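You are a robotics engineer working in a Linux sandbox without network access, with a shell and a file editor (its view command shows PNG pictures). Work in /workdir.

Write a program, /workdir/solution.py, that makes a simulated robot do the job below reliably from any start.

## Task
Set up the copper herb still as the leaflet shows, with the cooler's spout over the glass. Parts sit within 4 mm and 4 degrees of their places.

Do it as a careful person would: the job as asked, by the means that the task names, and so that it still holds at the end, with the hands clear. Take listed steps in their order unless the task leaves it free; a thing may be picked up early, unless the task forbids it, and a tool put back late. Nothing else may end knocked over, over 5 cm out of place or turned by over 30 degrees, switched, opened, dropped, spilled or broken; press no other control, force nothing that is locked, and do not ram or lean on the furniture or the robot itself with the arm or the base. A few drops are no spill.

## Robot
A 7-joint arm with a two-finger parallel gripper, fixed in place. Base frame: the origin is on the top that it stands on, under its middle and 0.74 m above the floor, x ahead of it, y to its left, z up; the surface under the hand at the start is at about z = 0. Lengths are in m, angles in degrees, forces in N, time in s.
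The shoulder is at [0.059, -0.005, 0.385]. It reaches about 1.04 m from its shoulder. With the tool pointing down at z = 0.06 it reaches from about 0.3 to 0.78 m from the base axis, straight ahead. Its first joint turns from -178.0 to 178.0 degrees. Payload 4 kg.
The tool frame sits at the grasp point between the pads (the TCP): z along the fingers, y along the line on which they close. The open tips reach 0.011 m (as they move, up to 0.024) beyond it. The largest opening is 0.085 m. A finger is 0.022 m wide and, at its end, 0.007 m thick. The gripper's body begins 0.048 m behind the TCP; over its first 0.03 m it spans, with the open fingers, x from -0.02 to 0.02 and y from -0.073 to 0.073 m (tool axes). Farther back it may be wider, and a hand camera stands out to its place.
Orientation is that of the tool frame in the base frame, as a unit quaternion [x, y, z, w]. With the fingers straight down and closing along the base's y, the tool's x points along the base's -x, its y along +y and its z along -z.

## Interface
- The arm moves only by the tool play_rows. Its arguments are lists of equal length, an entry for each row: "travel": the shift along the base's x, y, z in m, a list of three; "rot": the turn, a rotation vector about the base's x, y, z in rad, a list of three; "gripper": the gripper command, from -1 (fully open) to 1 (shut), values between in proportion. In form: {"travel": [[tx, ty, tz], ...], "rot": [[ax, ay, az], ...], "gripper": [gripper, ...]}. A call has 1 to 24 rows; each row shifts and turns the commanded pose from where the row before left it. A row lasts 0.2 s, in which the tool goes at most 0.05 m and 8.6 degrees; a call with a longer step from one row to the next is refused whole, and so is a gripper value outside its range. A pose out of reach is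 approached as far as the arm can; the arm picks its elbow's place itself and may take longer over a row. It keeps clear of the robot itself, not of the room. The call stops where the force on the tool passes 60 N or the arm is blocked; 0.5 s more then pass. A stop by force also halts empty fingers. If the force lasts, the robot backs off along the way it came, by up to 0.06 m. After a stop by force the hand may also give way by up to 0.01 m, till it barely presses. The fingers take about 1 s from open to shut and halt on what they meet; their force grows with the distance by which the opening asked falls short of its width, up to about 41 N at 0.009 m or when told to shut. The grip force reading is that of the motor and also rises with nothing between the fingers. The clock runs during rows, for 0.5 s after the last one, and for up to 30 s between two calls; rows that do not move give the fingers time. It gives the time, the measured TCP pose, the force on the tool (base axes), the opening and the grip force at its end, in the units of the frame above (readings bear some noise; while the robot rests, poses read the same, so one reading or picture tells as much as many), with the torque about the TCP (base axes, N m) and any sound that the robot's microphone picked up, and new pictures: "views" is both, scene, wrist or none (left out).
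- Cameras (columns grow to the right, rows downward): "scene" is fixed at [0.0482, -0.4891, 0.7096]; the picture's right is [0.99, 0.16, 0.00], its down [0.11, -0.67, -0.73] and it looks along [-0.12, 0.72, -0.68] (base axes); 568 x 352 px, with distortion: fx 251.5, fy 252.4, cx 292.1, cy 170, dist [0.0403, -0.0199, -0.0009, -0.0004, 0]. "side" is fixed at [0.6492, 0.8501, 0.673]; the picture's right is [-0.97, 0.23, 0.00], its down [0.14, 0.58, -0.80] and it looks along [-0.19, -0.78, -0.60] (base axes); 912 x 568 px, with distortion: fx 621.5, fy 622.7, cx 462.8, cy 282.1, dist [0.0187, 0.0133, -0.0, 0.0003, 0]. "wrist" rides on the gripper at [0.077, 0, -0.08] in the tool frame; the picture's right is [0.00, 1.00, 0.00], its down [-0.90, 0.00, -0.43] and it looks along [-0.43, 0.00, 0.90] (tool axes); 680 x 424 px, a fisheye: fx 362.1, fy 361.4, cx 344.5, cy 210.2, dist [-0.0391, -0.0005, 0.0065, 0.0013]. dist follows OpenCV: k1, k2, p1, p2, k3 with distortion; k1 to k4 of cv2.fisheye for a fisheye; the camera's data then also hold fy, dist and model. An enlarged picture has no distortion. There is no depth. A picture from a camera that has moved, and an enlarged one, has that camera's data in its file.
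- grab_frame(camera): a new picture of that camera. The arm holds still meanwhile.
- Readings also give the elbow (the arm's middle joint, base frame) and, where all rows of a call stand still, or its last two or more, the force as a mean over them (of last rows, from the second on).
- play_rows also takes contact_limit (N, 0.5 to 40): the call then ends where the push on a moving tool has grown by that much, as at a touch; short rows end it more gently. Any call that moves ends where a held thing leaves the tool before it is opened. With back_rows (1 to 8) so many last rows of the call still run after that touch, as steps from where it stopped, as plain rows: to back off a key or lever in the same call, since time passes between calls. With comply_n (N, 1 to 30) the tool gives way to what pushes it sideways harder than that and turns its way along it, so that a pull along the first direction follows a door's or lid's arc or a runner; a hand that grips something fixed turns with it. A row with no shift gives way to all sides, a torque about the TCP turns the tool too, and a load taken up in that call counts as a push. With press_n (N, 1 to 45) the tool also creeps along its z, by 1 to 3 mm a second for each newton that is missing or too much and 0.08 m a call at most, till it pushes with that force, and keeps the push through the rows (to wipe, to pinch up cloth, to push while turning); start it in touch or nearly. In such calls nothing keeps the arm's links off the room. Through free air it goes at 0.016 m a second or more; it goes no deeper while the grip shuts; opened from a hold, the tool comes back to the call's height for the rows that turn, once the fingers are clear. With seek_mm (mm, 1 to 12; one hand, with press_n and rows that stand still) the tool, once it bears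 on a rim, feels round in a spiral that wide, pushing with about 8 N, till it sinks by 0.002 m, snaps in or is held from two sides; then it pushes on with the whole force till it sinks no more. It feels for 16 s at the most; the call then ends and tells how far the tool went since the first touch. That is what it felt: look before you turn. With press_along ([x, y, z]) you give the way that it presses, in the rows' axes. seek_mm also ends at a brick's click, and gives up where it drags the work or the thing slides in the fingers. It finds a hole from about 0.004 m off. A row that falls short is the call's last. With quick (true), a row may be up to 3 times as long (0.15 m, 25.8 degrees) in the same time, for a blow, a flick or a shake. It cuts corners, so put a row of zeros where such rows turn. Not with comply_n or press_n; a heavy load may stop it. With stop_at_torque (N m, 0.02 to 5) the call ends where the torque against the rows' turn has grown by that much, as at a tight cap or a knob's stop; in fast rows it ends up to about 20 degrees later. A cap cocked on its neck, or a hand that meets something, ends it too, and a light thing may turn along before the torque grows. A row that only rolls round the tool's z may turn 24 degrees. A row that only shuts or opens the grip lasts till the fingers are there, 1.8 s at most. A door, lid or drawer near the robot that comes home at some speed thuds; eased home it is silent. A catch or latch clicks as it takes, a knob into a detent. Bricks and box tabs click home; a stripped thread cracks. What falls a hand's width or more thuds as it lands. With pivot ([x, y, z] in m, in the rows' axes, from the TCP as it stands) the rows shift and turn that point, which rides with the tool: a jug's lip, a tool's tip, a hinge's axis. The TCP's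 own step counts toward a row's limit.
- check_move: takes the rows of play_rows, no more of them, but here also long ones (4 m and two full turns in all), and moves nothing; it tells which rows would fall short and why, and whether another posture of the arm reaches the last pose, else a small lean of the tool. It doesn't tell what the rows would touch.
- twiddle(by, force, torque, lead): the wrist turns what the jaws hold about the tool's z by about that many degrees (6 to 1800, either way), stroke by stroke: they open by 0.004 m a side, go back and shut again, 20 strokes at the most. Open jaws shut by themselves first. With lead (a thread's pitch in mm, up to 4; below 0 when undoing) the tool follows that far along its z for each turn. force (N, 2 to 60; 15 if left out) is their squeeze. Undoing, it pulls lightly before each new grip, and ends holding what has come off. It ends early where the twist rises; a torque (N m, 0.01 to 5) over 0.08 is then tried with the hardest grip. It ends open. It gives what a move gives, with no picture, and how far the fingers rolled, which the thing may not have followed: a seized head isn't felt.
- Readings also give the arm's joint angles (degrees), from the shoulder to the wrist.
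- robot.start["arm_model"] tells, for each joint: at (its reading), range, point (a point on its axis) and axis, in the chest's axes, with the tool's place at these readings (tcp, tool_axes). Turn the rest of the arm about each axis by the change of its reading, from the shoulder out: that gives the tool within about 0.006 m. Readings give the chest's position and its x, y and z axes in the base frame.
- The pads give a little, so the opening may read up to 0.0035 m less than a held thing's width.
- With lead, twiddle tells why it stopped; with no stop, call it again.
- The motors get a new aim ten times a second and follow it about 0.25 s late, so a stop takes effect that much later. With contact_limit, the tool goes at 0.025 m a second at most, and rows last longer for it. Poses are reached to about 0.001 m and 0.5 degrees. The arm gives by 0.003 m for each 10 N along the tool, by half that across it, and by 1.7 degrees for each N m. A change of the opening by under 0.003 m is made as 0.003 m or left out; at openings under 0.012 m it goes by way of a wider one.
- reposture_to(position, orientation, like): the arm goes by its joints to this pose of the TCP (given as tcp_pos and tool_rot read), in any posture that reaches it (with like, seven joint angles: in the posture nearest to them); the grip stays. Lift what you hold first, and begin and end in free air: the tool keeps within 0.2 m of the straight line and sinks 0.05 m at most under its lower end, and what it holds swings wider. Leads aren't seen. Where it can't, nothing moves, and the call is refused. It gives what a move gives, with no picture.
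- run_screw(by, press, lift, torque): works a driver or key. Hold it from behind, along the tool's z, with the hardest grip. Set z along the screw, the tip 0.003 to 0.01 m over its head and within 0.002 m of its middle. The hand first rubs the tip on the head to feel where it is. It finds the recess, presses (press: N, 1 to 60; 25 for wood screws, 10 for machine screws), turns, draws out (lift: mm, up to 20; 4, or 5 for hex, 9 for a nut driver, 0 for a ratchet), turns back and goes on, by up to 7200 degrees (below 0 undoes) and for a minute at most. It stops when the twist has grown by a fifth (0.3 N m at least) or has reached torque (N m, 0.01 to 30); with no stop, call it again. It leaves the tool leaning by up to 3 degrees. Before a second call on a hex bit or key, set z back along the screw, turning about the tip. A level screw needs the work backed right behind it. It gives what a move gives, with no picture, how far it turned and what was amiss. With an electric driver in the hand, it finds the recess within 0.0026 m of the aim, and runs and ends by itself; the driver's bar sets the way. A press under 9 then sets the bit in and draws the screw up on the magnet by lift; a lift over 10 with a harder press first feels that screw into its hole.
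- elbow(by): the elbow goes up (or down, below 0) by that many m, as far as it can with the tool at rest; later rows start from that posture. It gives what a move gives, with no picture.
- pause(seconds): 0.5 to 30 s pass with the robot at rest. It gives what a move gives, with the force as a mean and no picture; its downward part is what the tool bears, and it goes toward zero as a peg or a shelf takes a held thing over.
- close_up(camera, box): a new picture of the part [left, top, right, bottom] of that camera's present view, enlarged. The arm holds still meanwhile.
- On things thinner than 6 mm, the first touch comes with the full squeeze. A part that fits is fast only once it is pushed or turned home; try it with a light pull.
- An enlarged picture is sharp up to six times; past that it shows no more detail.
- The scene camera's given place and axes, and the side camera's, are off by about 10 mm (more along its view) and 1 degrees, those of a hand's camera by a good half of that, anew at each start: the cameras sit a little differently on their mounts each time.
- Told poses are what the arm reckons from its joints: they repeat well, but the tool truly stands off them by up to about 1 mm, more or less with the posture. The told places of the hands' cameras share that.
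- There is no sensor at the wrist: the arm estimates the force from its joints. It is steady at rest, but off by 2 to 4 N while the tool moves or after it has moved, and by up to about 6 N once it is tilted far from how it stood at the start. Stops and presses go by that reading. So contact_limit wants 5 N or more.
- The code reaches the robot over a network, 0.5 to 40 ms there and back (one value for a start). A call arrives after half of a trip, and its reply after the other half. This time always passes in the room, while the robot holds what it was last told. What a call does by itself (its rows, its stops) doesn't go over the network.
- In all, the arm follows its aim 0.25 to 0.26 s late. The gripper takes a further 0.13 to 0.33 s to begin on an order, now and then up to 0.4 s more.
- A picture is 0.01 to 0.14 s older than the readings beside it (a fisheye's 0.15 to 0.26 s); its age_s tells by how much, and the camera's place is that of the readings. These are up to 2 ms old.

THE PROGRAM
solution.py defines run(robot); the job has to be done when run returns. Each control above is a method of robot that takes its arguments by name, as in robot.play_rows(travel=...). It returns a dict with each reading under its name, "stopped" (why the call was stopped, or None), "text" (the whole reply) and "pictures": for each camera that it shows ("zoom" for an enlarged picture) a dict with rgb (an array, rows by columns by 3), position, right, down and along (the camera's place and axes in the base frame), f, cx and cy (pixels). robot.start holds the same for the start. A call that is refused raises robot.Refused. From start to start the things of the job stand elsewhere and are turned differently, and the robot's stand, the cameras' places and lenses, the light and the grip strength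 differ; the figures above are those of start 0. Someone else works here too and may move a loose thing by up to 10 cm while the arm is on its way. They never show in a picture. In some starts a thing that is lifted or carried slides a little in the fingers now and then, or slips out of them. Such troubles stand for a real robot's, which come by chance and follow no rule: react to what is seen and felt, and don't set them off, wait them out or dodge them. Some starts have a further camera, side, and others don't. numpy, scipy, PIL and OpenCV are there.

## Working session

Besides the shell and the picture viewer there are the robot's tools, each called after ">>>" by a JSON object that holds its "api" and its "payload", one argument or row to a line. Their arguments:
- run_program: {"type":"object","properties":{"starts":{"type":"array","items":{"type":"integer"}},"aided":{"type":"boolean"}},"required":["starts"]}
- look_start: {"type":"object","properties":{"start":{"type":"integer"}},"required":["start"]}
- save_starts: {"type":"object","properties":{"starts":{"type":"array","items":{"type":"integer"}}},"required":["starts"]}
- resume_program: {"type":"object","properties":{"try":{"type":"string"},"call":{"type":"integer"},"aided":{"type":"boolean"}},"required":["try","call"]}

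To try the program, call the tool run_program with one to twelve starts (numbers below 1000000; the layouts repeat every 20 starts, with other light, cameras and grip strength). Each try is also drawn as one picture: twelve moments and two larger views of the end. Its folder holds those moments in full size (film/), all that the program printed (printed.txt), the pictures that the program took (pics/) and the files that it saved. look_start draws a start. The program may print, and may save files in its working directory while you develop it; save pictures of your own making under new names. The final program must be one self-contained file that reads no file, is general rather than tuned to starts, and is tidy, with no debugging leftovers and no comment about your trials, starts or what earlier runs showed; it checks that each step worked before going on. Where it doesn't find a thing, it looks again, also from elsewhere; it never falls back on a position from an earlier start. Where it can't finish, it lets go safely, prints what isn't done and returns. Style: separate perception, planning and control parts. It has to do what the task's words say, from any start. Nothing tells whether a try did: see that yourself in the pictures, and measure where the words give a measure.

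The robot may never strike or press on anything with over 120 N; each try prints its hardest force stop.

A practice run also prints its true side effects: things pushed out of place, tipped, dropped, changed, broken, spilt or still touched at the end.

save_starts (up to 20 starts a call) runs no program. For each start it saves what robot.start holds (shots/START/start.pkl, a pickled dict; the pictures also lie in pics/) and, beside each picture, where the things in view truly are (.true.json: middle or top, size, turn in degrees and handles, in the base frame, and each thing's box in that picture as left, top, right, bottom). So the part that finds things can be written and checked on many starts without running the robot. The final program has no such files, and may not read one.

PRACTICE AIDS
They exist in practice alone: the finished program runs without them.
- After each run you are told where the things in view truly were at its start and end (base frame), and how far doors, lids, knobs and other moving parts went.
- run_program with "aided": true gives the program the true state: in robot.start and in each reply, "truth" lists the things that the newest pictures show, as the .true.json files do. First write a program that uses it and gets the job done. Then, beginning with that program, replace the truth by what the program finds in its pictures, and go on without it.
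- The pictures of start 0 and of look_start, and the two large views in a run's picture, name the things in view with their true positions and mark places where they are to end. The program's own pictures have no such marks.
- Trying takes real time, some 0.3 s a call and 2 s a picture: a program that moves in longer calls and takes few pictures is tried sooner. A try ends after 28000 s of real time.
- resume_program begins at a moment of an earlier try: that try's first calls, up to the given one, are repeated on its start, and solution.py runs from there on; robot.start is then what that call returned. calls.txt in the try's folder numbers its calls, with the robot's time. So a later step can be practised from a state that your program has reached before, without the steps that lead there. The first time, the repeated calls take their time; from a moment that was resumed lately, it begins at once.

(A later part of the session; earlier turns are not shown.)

```bash
cd /workdir && cat src/32_maps.py
```

```text
# ======================================================================================
# Perception: maps of the table from several pictures
# ======================================================================================

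TALLEST = 0.28  # of what may stand on the table
WALL = 1.0      # the height that the room beyond the table is given


class Grid:
    """Square cells over the table; rows run along x and columns along y."""
    CELL, CORNER, SHAPE = 5 * MM, np.array([-0.4, -1.15]), (320, 460)

    @classmethod
    def cells(cls, points):
        index = np.clip((points[..., :2] - cls.CORNER) / cls.CELL + 0.5, 0, np.array(cls.SHAPE) - 1).astype(int)
        return index[..., 0], index[..., 1]

    @classmethod
    @functools.lru_cache(maxsize=None)
    def centres(cls, merge=1):
        ticks = [(np.arange(count // merge) + 0.5) * merge - 0.5 for count in cls.SHAPE]
        flat = np.stack(np.meshgrid(*ticks, indexing="ij"), axis=-1) * cls.CELL + cls.CORNER
        return np.dstack([flat, np.zeros(flat.shape[:2])])

    @classmethod
    def laid_flat(cls, view, image, z):
        """An image of a view as it falls on the level plane at a height."""
        pixels = cv2.resize(view.project(cls.centres(4) + z * EZ).astype(np.float32), cls.SHAPE[::-1])
        return cv2.remap(image, pixels, None, cv2.INTER_LINEAR)

    @classmethod
    def heights(cls, bodies):
        """How high the bodies, a list of (part, pose), stand over each cell."""
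        heights = np.zeros(cls.SHAPE, np.float32)
        for part, pose in bodies:
            points = apply(pose, part.skin)
            np.maximum.at(heights, cls.cells(points), points[:, 2])
        return heights


def table_top(views):
    """The cells of the table that the robot stands on, as far as the views show it."""
    wood = sum(Grid.laid_flat(view, view.bare & view.open_mask, 0) for view in views) > 0
    wood = cv2.morphologyEx(wood.astype(np.uint8), cv2.MORPH_CLOSE, disc(3))
    wood = cv2.morphologyEx(wood, cv2.MORPH_OPEN, disc(4))
    _, labels, stats, _ = cv2.connectedComponentsWithStats(wood)
    near = np.linalg.norm(Grid.centres() - SHOULDER, axis=2) < 0.55
    stretches = [label for label in np.unique(labels[near]) if label and stats[label, cv2.CC_STAT_AREA] > 400]
    corners = np.vstack([np.argwhere(np.isin(labels, stretches)), Grid.cells(SHOULDER)])
    return cv2.fillConvexPoly(np.zeros_like(wood), cv2.convexHull(corners[:, ::-1].astype(np.int32)), 1)


class Clutter:
    """Where things other than the kit may stand: in the room that no view has seen through."""
    LEVELS = np.arange(0, TALLEST, 0.02)

    def __init__(self, bodies):
        self.clear, self.screened, self.blocked = np.zeros((3, len(self.LEVELS), *Grid.SHAPE), np.uint8)
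        self.pallor, self.samples = np.zeros((2, *Grid.SHAPE), np.float32)
        self.by_the_kit = cv2.dilate(Grid.heights(bodies), disc(22)) > 0

    def add(self, views, bodies):
        """Takes in views, with the known bodies as they stood then; behind these a view tells nothing."""
        self.clear[:2] |= cv2.dilate(Grid.heights(bodies), disc(2)) > 0
        for view in views:
            telling = cv2.morphologyEx(np.uint8(view.materials.max(axis=2) > 0.15), cv2.MORPH_OPEN, disc(1))
            tops = cv2.dilate(view.silhouette([(part.solids, pose) for part, pose in bodies]) * telling, disc(11))
            bare, known = cv2.erode(view.bare, disc(1)) > 0, tops > 0
            wood = np.float32(cv2.erode(view.bare, disc(2)) & view.open_mask)
            pallor = view.pallor(wood) * wood
            for k, z in enumerate(self.LEVELS):
                kinds = np.dstack([bare | known & (tops < z + 0.03), known, ~bare & ~known]) * view.open_mask[..., None]
                for layers, seen in zip((self.clear, self.screened, self.blocked), cv2.split(Grid.laid_flat(view, kinds, z))):
                    layers[k] |= seen
                if z < 0.13:
                    self.pallor += Grid.laid_flat(view, pallor, z)
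                    self.samples += Grid.laid_flat(view, wood, z)

    def clear_vessels(self):
        """Cells round those over which the wood looks pale from all sides; shadows rule out those by the kit."""
        pallor, samples = (cv2.GaussianBlur(total, (0, 0), 3) for total in (self.pallor, self.samples))
        return cv2.dilate(np.uint8((pallor > 0.031 * (samples + 1.4)) & ~self.by_the_kit), disc(14))

    def heights(self, top):
        heights, filled = np.float32(0.16) * self.clear_vessels(), np.ones(Grid.SHAPE, np.uint8)
        off_robot = cv2.dilate(Grid.heights([(PEDESTAL, np.eye(4))]), disc(4)) == 0
        for z, doubtful in zip(self.LEVELS, (self.clear == 0) & (self.blocked >= self.screened) & off_robot):
            filled = cv2.morphologyEx(cv2.dilate(filled, disc(1)) * doubtful, cv2.MORPH_OPEN, disc(2))
            if z > 0.03:
                heights = np.maximum(heights, np.float32(min(1.3 * z + 0.02, TALLEST)) * filled)
        return np.where(cv2.dilate(top, disc(10)), heights, np.float32(WALL))


class Evidence:
    """For each small cube over the table, the share of the views that show each of a part's materials at it."""
    LAYER = 10 * MM

    def __init__(self, part, views, bodies, layers):
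        """What known bodies of the part's material cover in a view counts as not seen."""
        self.part, materials = part, [material for material, _ in part.marks]
        ignored = [(other.solids, pose) for other, pose in bodies if materials[0] in dict(other.marks)]
        masks = [np.float32(view.beside(ignored)) for view in views]
        images = [view.materials * mask[..., None] for view, mask in zip(views, masks)]
        self.shares = np.zeros((len(materials), layers, *Grid.SHAPE), np.float32)
        for layer in range(layers):
            seen, shown = (sum(Grid.laid_flat(*pair, (layer + 0.5) * self.LAYER) for pair in zip(views, stack))
                           for stack in (masks, images))
            self.shares[:, layer] = shown.transpose(2, 0, 1)[materials] / np.maximum(seen, 1.5)

    def probes(self, attitude):
        """(material, weight, points) by which a pose is rated: its colours show, and stop short round it."""
        marks = [points for _, points in self.part.marks]
        halo = apply(inverse(attitude), halo_of(apply(attitude, marks[0])))
        return [(0, -1, halo), *zip(range(2), (1, 0.4), marks)]

    def index(self, points):
        row, column = np.moveaxis(np.round(points[..., :2] / Grid.CELL).astype(int), -1, 0)
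        return (np.maximum(points[..., 2] / self.LAYER, 0).astype(int) * Grid.SHAPE[0] + row) * Grid.SHAPE[1] + column

    def likely_poses(self, attitudes, floors, count, angle=25 * DEG):
        """The best poses; floors tells how high over each cell the part may lie (below 0: not)."""
        near = cv2.dilate(np.uint8(self.shares[0].max(axis=0) > 0.3), disc(10)) > 0
        levels = np.arange(self.shares.shape[1] - 9) * self.LAYER
        cubes, found, best = np.flatnonzero(near & (levels[:, None, None] <= floors)), [], []
        layer, cell = np.divmod(cubes, near.size)
        origins = Grid.centres().reshape(-1, 3)[cell] + np.outer(levels[layer], EZ)
        for attitude in attitudes if len(cubes) else ():
            score = sum(weight * self.shares[k].take(cubes[:, None] + self.index(apply(attitude, points)),
                                                     mode="clip").mean(axis=1)
                        for k, weight, points in self.probes(attitude))
            found += [(score[k], attitude, k) for k in np.argsort(-score)[:max(4000 // len(attitudes), 20)]]
        for score, attitude, k in sorted(found, key=lambda entry: -entry[0]):
            if len(best) == count or score < 0.1:
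                break
            pose = shifted(attitude, origins[k])
            if not any(alike(self.part, pose, other, 25 * MM, angle) for other in best):
                best.append(pose)
        return best

    def rate(self, poses):
        """The scores of a stack of poses of about one attitude."""
        return sum(weight * self.shares[k].take(self.index(placed(poses, points) - Grid.centres()[0, 0]), mode="clip")
                   .mean(axis=1) for k, weight, points in self.probes(poses[0]))

    def climb(self, pose):
        """The best pose that is reached from a given one by small steps of any kind."""
        random, poses, pivot = np.random.default_rng(0), pose[None], self.part.centre
        for size in np.linspace(1, 0.2, 12):
            steps = np.tile(np.eye(4), (300, 1, 1))
            steps[1:, :3, :3] = Rotation.from_rotvec(random.normal(0, size * 8 * DEG, (299, 3))).as_matrix()
            steps[1:, :3, 3] = random.normal(0, size * 4 * MM, (299, 3)) + pivot - steps[1:, :3, :3] @ pivot
            poses = np.resize(poses, steps.shape) @ steps
            poses = poses[np.argsort(-self.rate(poses))[:10]]
        return poses[0]


def halo_of(points):
    """Points a little outside the widest outline of a cloud, seen from above."""
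    corners = points[cv2.convexHull(np.float32(points[:, :2]), returnPoints=False)[:, 0]]
    rim = np.vstack([line_points(a, b, 12 * MM) for a, b in zip(corners, np.roll(corners, -1, axis=0))])
    return rim + 12 * MM * np.cross(unit(np.roll(rim, -1, axis=0) - np.roll(rim, 1, axis=0)), EZ)


def alike(part, a, b, distance, angle):
    """Whether two poses of a part are the same to within a distance and an angle."""
    apart = np.linalg.norm(apply(a, part.centre) - apply(b, part.centre))
    return apart < distance and (lean_of(inverse(a) @ b) if part.round else gap_between(a, b)[1]) < angle


def on_its_feet(pose):
    return lean_of(pose) < 1 * DEG and abs(pose[2, 3]) < 3 * MM


def has_fallen(pose):
    return lean_of(pose) > 40 * DEG


def standing(part):
    """The attitudes in which a part stands upright on the table, or the pipe on its rest."""
    return [upright(0, 0, 0, yaw) for yaw in np.arange(0, 1 if part.round else 360, 6) * DEG]


def tilted(part, degrees):
    return turn(degrees * DEG * (EY if part.round else EX))


def laid(part, rotation, step):
    """A part's attitudes at all yaws a step apart, with its middle over the origin and its lowest point on the table."""
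    pose = pose_of(-(rotation @ part.centre) * (1, 1, 0) - (part.skin @ rotation[2]).min() * EZ, rotation)
    return [upright(0, 0, 0, yaw) @ pose for yaw in np.arange(0, 360, step) * DEG]


def lying(part, tilts, step):
    """The attitudes of a part at these tilts, about a step apart (degrees)."""
    steps = [step / max(abs(np.sin(tilt * DEG)), 1e-3) if part.round else step for tilt in tilts]
    return [pose for tilt, step in zip(tilts, steps) for pose in laid(part, tilted(part, tilt), step)]


def with_spout(views, pose, others):
    """The cooler's pose, turned about its axis till the spout lies on copper."""
    turns = [pose @ upright(0, 0, 0, yaw) for yaw in np.arange(0, 360, 3) * DEG]
    points = np.array([apply(turned_pose, along(SPOUT_PATH)[1:]) for turned_pose in turns])
    shown, seen = np.zeros((2, len(turns)))
    for view in views:
        pixels = view.project(points)
        free = view.read(view.beside([(CAN.solids, pose)]), pixels) > 0
        free &= ~hidden(points.reshape(-1, 3), view.eye, others).reshape(free.shape)
        shown += np.sum(view.read(view.materials[..., COPPER], pixels) * free, axis=1)
        seen += free.sum(axis=1)
    share = ndimage.uniform_filter1d(shown / (seen + 3), 3, mode="wrap")
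    return turns[share.argmax()]


def tumbled_fit(views, part, pose, others, size):
    """A fit with all freedom, of about a size (mm); a pose that is all but upright is made so."""
    for share in (size, 0.4 * size):
        seen = fit(views, part, pose, tumbling(share, 2 * share), others)
        pose = seen.pose
    if apply(pose, part.skin)[:, 2].min() < -5 * MM or part is STAND and lean_of(pose) > 135 * DEG:
        return Sighting(pose)
    if lean_of(pose) < 2 * DEG:
        centre = apply(pose, part.centre)
        seen.pose = turned(pose, np.cross(pose[:3, 2], EZ), centre)
    return seen


def candidates(part, views, floors, bodies, hints=None):
    """Sightings of a part apart from the known bodies, the likeliest first.

    The part stands on the table, unless there are hints: poses from which it may have fallen.
    """
    shape = CAN if part is COOLER else part
    others = [(other.solids, pose) for other, pose in bodies]
    evidence, table = Evidence(shape, views, bodies, 34 if hints else 14), np.minimum(floors, 0)

    def merit(seen):
        upright_bonus = 1.1 if lean_of(seen.pose) < 2 * DEG else 1
        return upright_bonus * seen.edges * np.sqrt(max(evidence.rate(seen.pose[None])[0], 0.01))

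    poses = evidence.likely_poses(standing(shape), table, 4)
    if hints:
        poses += hints + evidence.likely_poses(lying(shape, shape.tilts, 12 if shape.round else 6), table, 60, 10 * DEG)
    found = sorted((fit(views, shape, pose, sliding(5, 4), others) for pose in poses), key=merit, reverse=True)
    if hints and found[0].edges < 0.27:
        attitudes = lying(shape, np.arange(0, 181, 30), 30) if shape.round else lying(shape, range(-150, 151, 30), 10)
        poses = hints + [seen.pose for seen in found[:3]] + evidence.likely_poses(attitudes, floors, 30)
        found += [tumbled_fit(views, shape, pose if shape.round else evidence.climb(pose), others, 3) for pose in poses]
        found.sort(key=merit, reverse=True)
    DEBUG and print('     ', part.name, len(found), [(round(float(merit(seen)), 2), round(float(seen.edges), 2), round(seen.colour, 2), round(lean_of(seen.pose) / DEG)) for seen in found[:5]])  # DEV
    for k, seen in enumerate(found):
        repeated = any(alike(shape, seen.pose, other.pose, 6 * MM, 12 * DEG) for other in found[:k])
        if seen.edges > 0.08 and seen.colour > 0.25 and not repeated:
            if part is COOLER:
                pose = with_spout(views, seen.pose, others)
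                seen = fit(views, part, pose, freedom((0.5, 0.5, 0), (0, 0, 2), pose[:3, :3]), others, pose[:3, 3])
            yield seen


def in_hand(view, part, pose, others, gripped):
    """A held part, which may have slid or swung from this pose; gripped is its sighting as the fingers shut."""
    axes, pinch = view.tool[:3, :3], apply(view.tool, (tip_reach(part.width) - 12 * MM) * EZ)
    fall = unit(axes[:, 1] * axes[2, 1] - EZ)
    twists = np.vstack([freedom((1.5, 0.3, 1), (2, 2.2, 1), axes), freedom((0, 0, 0), (0, 0, 4), pose[:3, :3]),
                        np.r_[4 * MM * fall, 0, 0, 0]])
    kept, seen = (fit([view], part, pose, share * twists, others, pinch) for share in (0.1, 1))
    DEBUG and log('   hand kept %.0f free %.0f clarity %.0f' % (kept.weight, seen.weight, gripped.weight), (apply(seen.pose, part.centre) - apply(pose, part.centre)) / MM, rotvec_of(seen.pose[:3, :3] @ pose[:3, :3].T) / DEG)  # DEV
    if kept.weight > 0.9 * seen.weight:
        seen = kept
    else:
        seen = max(seen, fit([view], part, seen.pose, twists, others, pinch), key=lambda s: s.weight)
    if seen.weight < 0.85 * gripped.weight:
        starts = [shifted(pose, drop * MM * fall) @ upright(0, 0, 0, yaw * DEG)
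                  for drop in (6, 12) for yaw in ((0,) if part.round else (-10, 0, 10))]
        swung = [turned(pose, swing * DEG * axes[:, 1], pinch) for swing in range(-64, 65, 8)]
        starts += [start for start in swung if apply(start, part.centre)[2] < apply(pose, part.centre)[2] - 1 * MM]
        other = max((fit([view], part, start, twists, others, pinch) for start in starts), key=lambda s: s.weight)
        if other.sure and other.weight > 1.3 * seen.weight and other.edges > min(0.8 * gripped.edges, 0.3):
            seen = other
    return seen


def misplaced(views, parts, scene):
    """Yields those of the still's parts that the views show to be off their places."""
    vouched = set()
    for part in reversed(parts):
        pose, others = scene.poses[part], scene.screens(part)
        seen = fit(views, part, pose, sliding(1.5, 1) if part is BASE else tumbling(1.5, 1.5), others)
        report('review', part, seen, inverse(pose) @ seen.pose)  # DEV
        good = borne_out(views, part, seen, others) and alike(part, seen.pose, pose, 3 * MM, 3 * DEG)
        if good or part in vouched and part.round:
            vouched.update(SEATS[part].bearers if part in SEATS else ())
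        elif seen.points > 150:
            yield part


class Scene:
    """What is known of the table: its extent, where the parts are and how high other things stand."""

    def __init__(self):
        self.poses, self.lost = {PEDESTAL: np.eye(4)}, {}
        self.top, self.clutter = np.zeros(Grid.SHAPE, np.uint8), Clutter([])
        self.clutter_heights = np.full(Grid.SHAPE, TALLEST, np.float32)

    @property
    def missing(self):
        return [part for part in (BASE, POT, DOME, COOLER, PIPE, STAND, BASKET, BURNER, GLASS) if part not in self.poses]

    def bodies(self, apart=None):
        return [(part, pose) for part, pose in self.poses.items() if part is not apart]

    def screens(self, apart=None):
        return [(part.solids, pose) for part, pose in self.bodies(apart)]

    def map_clutter(self, views):
        self.clutter.add(views, self.bodies())
        self.clutter_heights = self.clutter.heights(self.top)

    def floors(self):
        """How high over each cell a part may have come to rest; below 0 off the table."""
        return np.where(self.top, cv2.dilate(Grid.heights(self.bodies()), disc(6)), -1)

    def place(self, part, pose):
        """Notes where a part has been found; what sat on the base is taken to have gone along with it."""
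        if part is BASE:
            self.poses[BASE] = self.lost[BASE]
            for rider in list(filter(self.in_place, SEATS)):
                self.poses[rider] = pose @ inverse(self.lost[BASE]) @ self.poses[rider]
        if part is PIPE and on_its_feet(pose):
            self.poses[REST] = pose
        self.poses[part] = pose

    def lose(self, part):
        if part in self.poses:
            self.lost[part] = self.poses.pop(part)

    def drawn_seat(self, part):
        """Where a part belongs, going by the base alone."""
        return self.poses[BASE] @ upright(SEATS[part].x * MM, 0, SEATS[part].z * MM)

    def seat(self, part):
        """Where a part belongs, going by the parts that it rests on; in the stack, their play isn't let to add up."""
        drawn, centres = self.drawn_seat(part), np.array([self.poses[bearer][:2, 3] for bearer in SEATS[part].bearers])
        if len(centres) == 2:
            return upright(*centres.mean(axis=0), drawn[2, 3], np.arctan2(*(centres[1] - centres[0])[::-1]))
        return upright(*0.6 * centres[0] + 0.4 * drawn[:2, 3], drawn[2, 3]) if len(centres) else drawn

    def in_place(self, part):
        return (BASE in self.poses and part in self.poses and all(map(self.in_place, SEATS[part].bearers))
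                and alike(part, self.poses[part], self.seat(part), 3 * MM, 3 * DEG))

    def on_top_of(self, part):
        """The parts that sit on or over a part's seat, the uppermost first."""
        under = {part}
        for other, seat in SEATS.items():
            if under & {*seat.bearers, *seat.covers}:
                under.add(other)
        return [other for other in reversed(SEATS) if other in under - {part} and other in self.poses
                and alike(other, self.poses[other], self.drawn_seat(other), 25 * MM, 45 * DEG)]
```

```bash
cd /workdir && cat src/10_geometry.py src/20_kit.py
```

```text
import collections
import contextlib
import functools
import itertools
from dataclasses import dataclass

import cv2
import numpy as np
from scipy import ndimage
from scipy.optimize import least_squares
from scipy.spatial.transform import Rotation

DEBUG = False  # DEV
MM = 1e-3
DEG = np.pi / 180
EX, EY, EZ = np.eye(3)


# ======================================================================================
# Geometry: poses are 4 x 4 matrices, lengths are in metres and angles in radians
# ======================================================================================

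def unit(v):
    return v / np.maximum(np.linalg.norm(v, axis=-1, keepdims=True), 1e-12)


def wrap(angle):
    return (angle + np.pi) % (2 * np.pi) - np.pi


def turn(rotvec):
    return cv2.Rodrigues(np.asarray(rotvec, float))[0]


def rotvec_of(matrix):
    return Rotation.from_matrix(matrix).as_rotvec()


def pose_of(position=(0, 0, 0), rotation=np.eye(3)):
    pose = np.eye(4)
    pose[:3, :3], pose[:3, 3] = rotation, position
    return pose


def upright(x, y, z=0.0, yaw=0.0):
    return pose_of((x, y, z), turn(yaw * EZ))


def inverse(pose):
    return pose_of(-pose[:3, :3].T @ pose[:3, 3], pose[:3, :3].T)


def apply(pose, points):
    return np.asarray(points) @ pose[:3, :3].T + pose[:3, 3]


def placed(poses, points):
    """The points as each of a stack of poses places them."""
    return points @ poses[:, :3, :3].swapaxes(1, 2) + poses[:, None, :3, 3]


def shifted(pose, shift):
    return pose_of(pose[:3, 3] + shift, pose[:3, :3])


def turned(pose, rotvec, pivot):
    rotation = turn(rotvec)
    return pose_of(pivot + rotation @ (pose[:3, 3] - pivot), rotation @ pose[:3, :3])


def yaw_of(pose):
    return np.arctan2(pose[1, 0], pose[0, 0])


def lean_of(pose):
    return np.arccos(np.clip(pose[2, 2], -1, 1))


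def heading(angle):
    return np.array([np.cos(angle), np.sin(angle), 0.0])


def gap_between(a, b):
    """Distance and angle between two poses."""
    return np.linalg.norm(a[:3, 3] - b[:3, 3]), np.linalg.norm(rotvec_of(a[:3, :3] @ b[:3, :3].T))


# ======================================================================================
# Shapes: solids that know their inside, their surface and their outline from any eye
# ======================================================================================

def ring_points(radius, z, spacing):
    """Points on a circle about the z axis, and their outward directions."""
    count = max(12, int(2 * np.pi * radius / spacing))
    angle = (np.arange(count) + 0.5) * 2 * np.pi / count
    out = np.column_stack([np.cos(angle), np.sin(angle), np.zeros(count)])
    return radius * out + z * EZ, out


def line_points(a, b, spacing):
    count = max(1, int(round(np.linalg.norm(b - a) / spacing)))
    return a + np.outer((np.arange(count) + 0.5) / count, b - a)


class Lathe:
    """A solid of revolution. The profile (r, z in mm) runs anticlockwise round its section."""
    CELL = 0.25 * MM

    def __init__(self, profile, at=(0, 0, 0), creases=(), sides=True, clear=False):
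        self.profile = np.array(profile, float) * MM
        self.at = np.array(at, float) * MM
        self.creases, self.sides, self.clear = creases, sides, clear
        self.low, (radius, high) = self.profile[:, 1].min(), self.profile.max(axis=0)
        self.centre = self.at + EZ * (self.low + high) / 2
        self.bound = np.hypot(radius, (high - self.low) / 2)
        cells = (self.profile - (0, self.low)) / self.CELL
        self.section = np.zeros((int(cells[:, 1].max()) + 4, int(cells[:, 0].max()) + 3), np.uint8)
        cv2.fillPoly(self.section, [np.round(cells + (0, 1)).astype(np.int32)], 1)
        step = np.roll(self.profile, -1, axis=0) - self.profile
        self.normals = unit(np.column_stack([step[:, 1], -step[:, 0]]))

    def inside(self, points):
        p = points - self.at
        rows, columns = self.section.shape
        column = np.minimum(np.hypot(p[..., 0], p[..., 1]) / self.CELL + 0.5, columns - 1)
        row = np.clip((p[..., 2] - self.low) / self.CELL + 1.5, 0, rows - 1)
        return self.section[row.astype(int), column.astype(int)] > 0

    def surface(self, spacing):
        rings = []
        for a, b in zip(self.profile, np.roll(self.profile, -1, axis=0)):
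            for r, z in np.vstack([a, line_points(a, b, spacing)]):
                rings.append(ring_points(r, z, spacing)[0])
        return np.vstack(rings) + self.at

    def outline(self, eye, spacing):
        """Yields (points, tangents, outward normals) of the edges that an eye might see."""
        eye = eye - self.at
        for i, (r, z) in enumerate(self.profile):
            if r == 0:
                continue
            points, out = ring_points(r, z, spacing)
            before, after = (n[0] * out + n[1] * EZ for n in self.normals[[i - 1, i]])
            front_before, front_after = (np.sum(n * (eye - points), axis=1) > 0 for n in (before, after))
            keep = front_before | front_after if i in self.creases else front_before != front_after
            keep |= self.clear and i in self.creases
            yield points[keep] + self.at, np.cross(EZ, out[keep]), unit(before + after)[keep]
        if not self.sides:
            return
        bearing, offset = np.arctan2(eye[1], eye[0]), np.hypot(eye[0], eye[1])
        for a, b, n in zip(self.profile, np.roll(self.profile, -1, axis=0), self.normals):
            facing = n[0] * a[0] + n[1] * (a[1] - eye[2])
            if n[0] <= 0 or abs(facing) >= n[0] * offset or np.linalg.norm(b - a) < 2 * MM:
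                continue
            for sign in (-1, 1):
                out = heading(bearing + sign * np.arccos(facing / (n[0] * offset)))
                start, end = a[0] * out + a[1] * EZ, b[0] * out + b[1] * EZ
                points = line_points(start, end, spacing)
                ones = np.ones((len(points), 1))
                yield points + self.at, ones * unit(end - start), ones * (n[0] * out + n[1] * EZ)


class Tube:
    """A round bar along a path (mm)."""
    clear = False

    def __init__(self, path, radius):
        self.path, self.radius = np.array(path, float) * MM, radius * MM
        self.centre = (self.path.min(axis=0) + self.path.max(axis=0)) / 2
        self.bound = np.linalg.norm(self.path - self.centre, axis=1).max() + self.radius

    def inside(self, points):
        hit = np.zeros(points.shape[:-1], bool)
        for a, b in zip(self.path, self.path[1:]):
            share = np.clip((points - a) @ (b - a) / np.sum((b - a) ** 2), 0, 1)
            hit |= np.sum((points - a - share[..., None] * (b - a)) ** 2, axis=-1) < self.radius ** 2
        return hit

    def surface(self, spacing):
        axis = np.vstack([line_points(a, b, spacing) for a, b in zip(self.path, self.path[1:])])
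        return np.vstack([axis + self.radius * out for out in np.vstack([np.eye(3), -np.eye(3)])])

    def outline(self, eye, spacing):
        for a, b in zip(self.path, self.path[1:]):
            axis, along = line_points(a, b, spacing), unit(b - a)
            across = (eye - axis) - np.outer((eye - axis) @ along, along)
            sine = np.minimum(self.radius / np.linalg.norm(across, axis=1, keepdims=True), 1)
            keep = np.abs(unit(eye - axis) @ along) < 0.96
            for sign in (-1, 1):
                out = sine * unit(across) + sign * np.sqrt(1 - sine ** 2) * np.cross(along, unit(across))
                yield (axis + self.radius * out)[keep], np.tile(along, (keep.sum(), 1)), out[keep]
        for before, bend, after in zip(self.path, self.path[1:], self.path[2:]):
            sight = unit(eye - bend)
            first = unit(np.cross(sight, after - before))
            out = ring_points(self.radius, 0, spacing)[1][:, :2] @ np.array([first, np.cross(sight, first)])
            out = out[(out @ (bend - before) > 0) & (out @ (bend - after) > 0)]
            yield bend + self.radius * out, np.cross(sight, out), out


class Block:
    """A box between two corners (mm), turned by yaw (degrees) about an upright axis at a place."""
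    clear = False

    def __init__(self, low, high, yaw=0.0, at=(0, 0, 0), edges=True):
        low, high = np.array(low, float) * MM, np.array(high, float) * MM
        self.axes, self.edges = turn(yaw * DEG * EZ), edges
        self.centre, self.half = self.axes @ (low + high) / 2 + np.array(at) * MM, np.abs(high - low) / 2
        self.bound = np.linalg.norm(self.half)

    def inside(self, points):
        return np.all(np.abs((points - self.centre) @ self.axes) < self.half, axis=-1)

    def surface(self, spacing):
        ticks = [np.linspace(-h, h, int(np.ceil(2 * h / spacing)) + 1) for h in self.half]
        grid = np.stack(np.meshgrid(*ticks), axis=-1).reshape(-1, 3)
        return grid[np.any(np.abs(grid) > self.half - 1e-9, axis=1)] @ self.axes.T + self.centre

    def outline(self, eye, spacing):
        if not self.edges:
            return
        for k, s, t in itertools.product(range(3), (-1, 1), (-1, 1)):
            i, j = (k + 1) % 3, (k + 2) % 3
            first, second, along = s * self.axes[:, i], t * self.axes[:, j], self.axes[:, k]
            middle = self.centre + first * self.half[i] + second * self.half[j]
            if (first @ (eye - middle) > 0) != (second @ (eye - middle) > 0):
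                points = line_points(middle - along * self.half[k], middle + along * self.half[k], spacing)
                ones = np.ones((len(points), 1))
                yield points, ones * along, ones * unit(first + second)


def embedded(points, bodies):
    """Which points lie inside the bodies, a list of (solids, pose)."""
    inside = np.zeros(points.shape[:-1], bool)
    for solids, pose in bodies:
        local = apply(inverse(pose), points)
        for solid in solids:
            near = np.sum((local - solid.centre) ** 2, axis=-1) < solid.bound ** 2
            inside[near] |= solid.inside(local[near])
    return inside


def hidden(points, eye, bodies):
    """Which points are hidden from the eye by the bodies, a list of (solids, pose)."""
    blocked = np.zeros(len(points), bool)
    for solids, pose in bodies:
        start, local_eye = apply(inverse(pose), points), apply(inverse(pose), eye)
        ray, length = unit(local_eye - start), np.linalg.norm(local_eye - start, axis=1)
        for solid in solids:
            nearest = np.sum((solid.centre - start) * ray, axis=1)
            chord = solid.bound ** 2 - np.sum((solid.centre - start) ** 2, axis=1) + nearest ** 2
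            half = np.sqrt(np.maximum(chord, 0))
            near, far = np.maximum(nearest - half, 0), np.minimum(nearest + half, length)
            test = np.flatnonzero((chord > 0) & (near < far) & ~blocked)
            if solid.clear or not len(test):
                continue
            steps = np.linspace(0, 1, int(np.clip(solid.bound / (0.7 * MM), 12, 90)))
            depth = near[test, None] + np.outer(far[test] - near[test], steps)
            blocked[test] = solid.inside(start[test, None] + depth[..., None] * ray[test, None]).any(axis=1)
    return blocked


# ======================================================================================
# The kit and the hand (shapes in mm; a part's frame lies under its axis, z up)
# ======================================================================================

COPPER, BRASS, GREEN, IRON = range(4)


@dataclass(eq=False)
class Part:
    name: str
    solids: list
    marks: tuple = ()        # (material, points that show it from most sides), the main material first
    width: float = 0.0       # of the stretches that the pads hold
    holds: tuple = ()        # points between the pads; the first is the usual one
    floor: float = 0.0       # in the usual grips the pads stay above this height
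    round: bool = True       # its turn about z doesn't matter
    tilts: tuple = ()        # at which it comes to rest on a table when it has fallen over (degrees)

    def __post_init__(self):
        self.width, self.floor, self.holds = self.width * MM, self.floor * MM, np.array(self.holds) * MM
        self.skin = np.vstack([solid.surface(4 * MM) for solid in self.solids])
        self.centre = (self.skin.min(axis=0) + self.skin.max(axis=0)) / 2
        self.radius = np.linalg.norm(self.skin - self.centre, axis=1).max()


def rings(*circles, x=0):
    return np.vstack([ring_points(r * MM, z * MM, 10 * MM)[0] for r, z in circles]) + x * MM * EX


def along(path):
    path = np.array(path) * MM
    return np.vstack([line_points(a, b, 5 * MM) for a, b in zip(path, path[1:])])


CRADLE_X, GLASS_X = 135, 202
PIPE_SLOPE = 19.5  # of its long stretch (degrees)
PIPE_PATH = [(-67.5, 0, 83), (-67.5, 0, 110.8), (-65.4, 0, 116), (-61.6, 0, 120.1), (-57.3, 0, 122.1), (-51.3, 0, 123),
             (53.9, 0, 84.5), (60.4, 0, 80.5), (65.1, 0, 74.5), (67.5, 0, 67.1), (67.5, 0, 34)]
SPOUT_PATH = [(30, 0, 18.8), (63.7, 0, 14.5), (67, 0, 11.7), (67.2, 0, 4.7)]
SPIGOT = [(0, 0), (3, 0), (4.3, 1.8), (4.3, 12), (8.8, 12), (8.8, 16), (0, 16)]

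BASE = Part("still base", [
    Block((-60, -62, 0), (240, 62, 15)),
    Lathe([(24.9, 15), (39.3, 15), (39.3, 19.6), (37.4, 23), (26.7, 23), (24.9, 19.6)], creases=(0, 1, 3, 4)),
    Lathe([(21.3, 15), (26.1, 15), (26.1, 21), (22.8, 21), (21.3, 19.5)], (GLASS_X, 0, 0), creases=(0, 1, 2, 3)),
    Lathe([(0, 15), (22, 15), (22, 19), (6.8, 27), (6.8, 96.4), (33.6, 96.4), (33.6, 100.4), (0, 100.4)],
          (CRADLE_X, 0, 0)),
    *(Block((30.5, -10, 100.4), (33.5, 10, 116), yaw, (CRADLE_X, 0, 0), edges=False)
      for yaw in (-115, -45, 45, 115, 180))],
    [(IRON, along([(-53, -55, 15), (233, -55, 15), (233, 55, 15), (-53, 55, 15), (-53, -55, 15)])[::3]),
     (BRASS, rings((32, 23)))], round=False)
BURNER = Part("spirit burner", [
    Lathe([(0, 0), (22, 0), (24, 2), (24, 22), (22.1, 24), (9, 25), (9, 31), (8.2, 32), (4, 32.6), (4, 39.7), (0, 40)],
          creases=(1, 2, 3, 4, 5))],
    [(BRASS, rings((20, 8), (20, 20), (13, 22)))], width=48, holds=[(0, 0, 16), (0, 0, 11)], floor=11, tilts=(90, 140))
GLASS = Part("glass", [
    Lathe([(0, 0), (19.5, 0), (24, 68), (21.5, 68), (17.8, 8), (0, 8)], creases=(1, 2, 3, 4), clear=True)],
    [(GREEN, rings((10, 20), (14, 38), (16, 54), (8, 64), (18, 66)))], width=48, holds=[(0, 0, 63), (0, 0, 45)], floor=30, tilts=(86, 180))
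STAND = Part("pot stand", [
    Lathe([(40.2, 0), (44.5, 0), (44.5, 12), (40.2, 12)], creases=(0, 1, 2, 3)),
    Lathe([(40, 46), (44.6, 46), (44.6, 58), (41, 58), (40, 57)], creases=(0, 1, 2, 3))],
    [(IRON, rings((42.5, 6), (42.5, 52)))], width=6, holds=[(0, 41.7, 52)], floor=30, tilts=(90,))
POT = Part("pot", [
    Lathe([(0, 0), (38.5, 0), (47.3, 7.3), (55.3, 26.2), (52.6, 47.2), (49.8, 53.1), (28.1, 72), (28.1, 94), (25.5, 94),
           (25.5, 60), (0, 60)], creases=(6, 7, 8))],
    [(COPPER, rings((42, 12), (51, 28), (47, 47), (24, 70), (24, 90)))], width=56, holds=[(0, 0, 84), (0, 0, 89)], floor=73, tilts=(118, 180))
BASKET = Part("herb basket", [
    Lathe([(0, 0), (21.9, 0), (23.8, 1.9), (23.9, 27.8), (28, 27.8), (28, 43), (24.6, 43), (23.6, 41.8), (23.6, 28),
           (0, 28)], creases=(1, 2, 4, 5, 6, 7))],
    [(BRASS, rings((21, 10), (26, 32), (26, 41))), (GREEN, rings((6, 34), (14, 34)))], width=56, holds=[(0, 0, 36)], floor=30, tilts=(81, 180))
DOME = Part("dome", [
    Lathe([(0, 12), (19.5, 12), (19.5, 0), (21.1, 0), (23, 2), (23, 9), (29.1, 9), (39.7, 23.8), (40.8, 33.6), (36.2, 45.6),
           (32, 51.3), (10.5, 66), (10.5, 88), (7.2, 88), (5.2, 86), (5.2, 74), (0, 74)], creases=(2, 4, 6, 11, 12, 13, 14))],
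    [(COPPER, rings((24, 12), (37, 29), (31, 45), (16, 54))), (BRASS, rings((8, 84)))],
    width=21, holds=[(0, 0, 78), (0, 0, 82)], floor=68, tilts=(120,))
CAN = Part("cooler without its spout", [
    Lathe([(0, 0), (29, 0), (29, 75), (27, 75), (27, 3), (0, 3)], creases=(1, 2, 3)),
    Lathe([(0, 86), (10.5, 86), (10.5, 105), (7.2, 105), (5.2, 103), (5.2, 91), (0, 91)], creases=(1, 2, 3, 4))],
    [(COPPER, rings((25, 6), (25, 38), (25, 70))), (BRASS, rings((8, 101)))], tilts=(90,))
SPOUT = Part("cooler's spout", [Tube(SPOUT_PATH, 2.8)], [(COPPER, along(SPOUT_PATH))], round=False)
COOLER = Part("cooler", CAN.solids + SPOUT.solids, CAN.marks,
              width=58, holds=[(0, 0, 66), (0, 0, 42)], floor=40, round=False, tilts=(90,))
PIPE = Part("pipe", [
    Tube(PIPE_PATH, 5.8), Lathe(SPIGOT, (-67.5, 0, 67), creases=(4, 5)), Lathe(SPIGOT, (67.5, 0, 18), creases=(4, 5))],
    [(COPPER, along(PIPE_PATH))], width=12, round=False, tilts=(-94, 94),
    holds=[(0, 0, 104.2), (-28, 0, 114.5), (28, 0, 94), (-67.5, 0, 99), (67.5, 0, 52)])
REST = Part("pipe rest", [
    Block((-90, -28, 0), (90, 28, 10)),
    Lathe([(0, 10), (13.5, 10), (13.5, 79), (0, 79)], (-67.5, 0, 0)),
    Lathe([(0, 10), (13.5, 10), (13.5, 30), (0, 30)], (67.5, 0, 0))], round=False)
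PEDESTAL = Part("robot's pedestal", [
    Block((-90, -130, 0), (120, 216, 100)),
    Lathe([(0, 100), (50, 100), (50, 440), (0, 440)], (60, 0, 0)),
    Lathe([(0, 100), (35, 100), (35, 900), (0, 900)], (-60, 170, 0))], [(IRON, None)])


@dataclass
class Seat:
    """A part's place along and above the base, and how deep it sits (mm)."""
    x: float
    z: float
    depth: float
    bearers: tuple = ()  # the parts that it rests on
    covers: tuple = ()   # other parts that can't be put in or taken out under it


# In the order of the leaflet's steps.
SEATS = {BURNER: Seat(0, 15, 8), GLASS: Seat(GLASS_X, 15, 6), STAND: Seat(0, 15, 8, covers=(BURNER,)),
         POT: Seat(0, 66, 7, (STAND,)), BASKET: Seat(0, 132, 28, (POT,)), DOME: Seat(0, 166, 9, (BASKET,)),
         COOLER: Seat(CRADLE_X, 100.4, 16, covers=(GLASS,)), PIPE: Seat(CRADLE_X / 2, 175, 12, (DOME, COOLER))}

SHOULDER = np.array([0.06, 0.0, 0.0])
WIDEST = 85 * MM
DOWN = np.diag([1.0, -1.0, -1.0])


def tip_reach(opening):
    """How far the finger tips stand out beyond the TCP."""
    return np.sqrt((57.15 * MM) ** 2 - (opening / 2 - 5 * MM) ** 2) - 32.3 * MM


def finger_solids(opening):
    half, tip = opening / 2 / MM, tip_reach(opening) / MM
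    return [Block((-x, side * (half + near), tip - back), (x, side * (half + far), tip - front))
            for side in (-1, 1)
            for x, near, far, back, front in ((11.5, 0, 7, 38, 0), (10, 7, 14.5, 45, 6), (19, 3, 20, 62, 43),
                                              (12, 20, 31, 62, 45))]


def linkage_solids(opening):
    """The links from the fingers to the palm, as steps, and the palm's face."""
    half, base = opening / 2 / MM, tip_reach(opening) / MM - 50
    return [Block((-20, -42, -60), (20, 42, -49))] + [
        Block((-20, side * inner, z - 10), (20, side * max(62, half + 31), z))
        for side in (-1, 1) for z in (base - 8, base - 18) for inner in [np.interp(z - 10, (-77, base), (8, half + 3))]]


@functools.lru_cache(maxsize=None)
def hand_solids(opening):
    """Fingers, linkage, palm, wrist and the cameras' housings, in the tool frame."""
    span = max(62, opening / 2 / MM + 31)
    return finger_solids(opening) + linkage_solids(opening) + [
        Block((-20, -span, -95), (20, span, -49)),
        Lathe([(0, -350), (46, -350), (46, -240), (40, -100), (0, -100)]),
        Block((60, -18, -125), (98, 18, -82)),
        Block((30, -47, -166), (79, 47, -134)),
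        Block((-56, -18, -121), (-30, 18, -82))]
```

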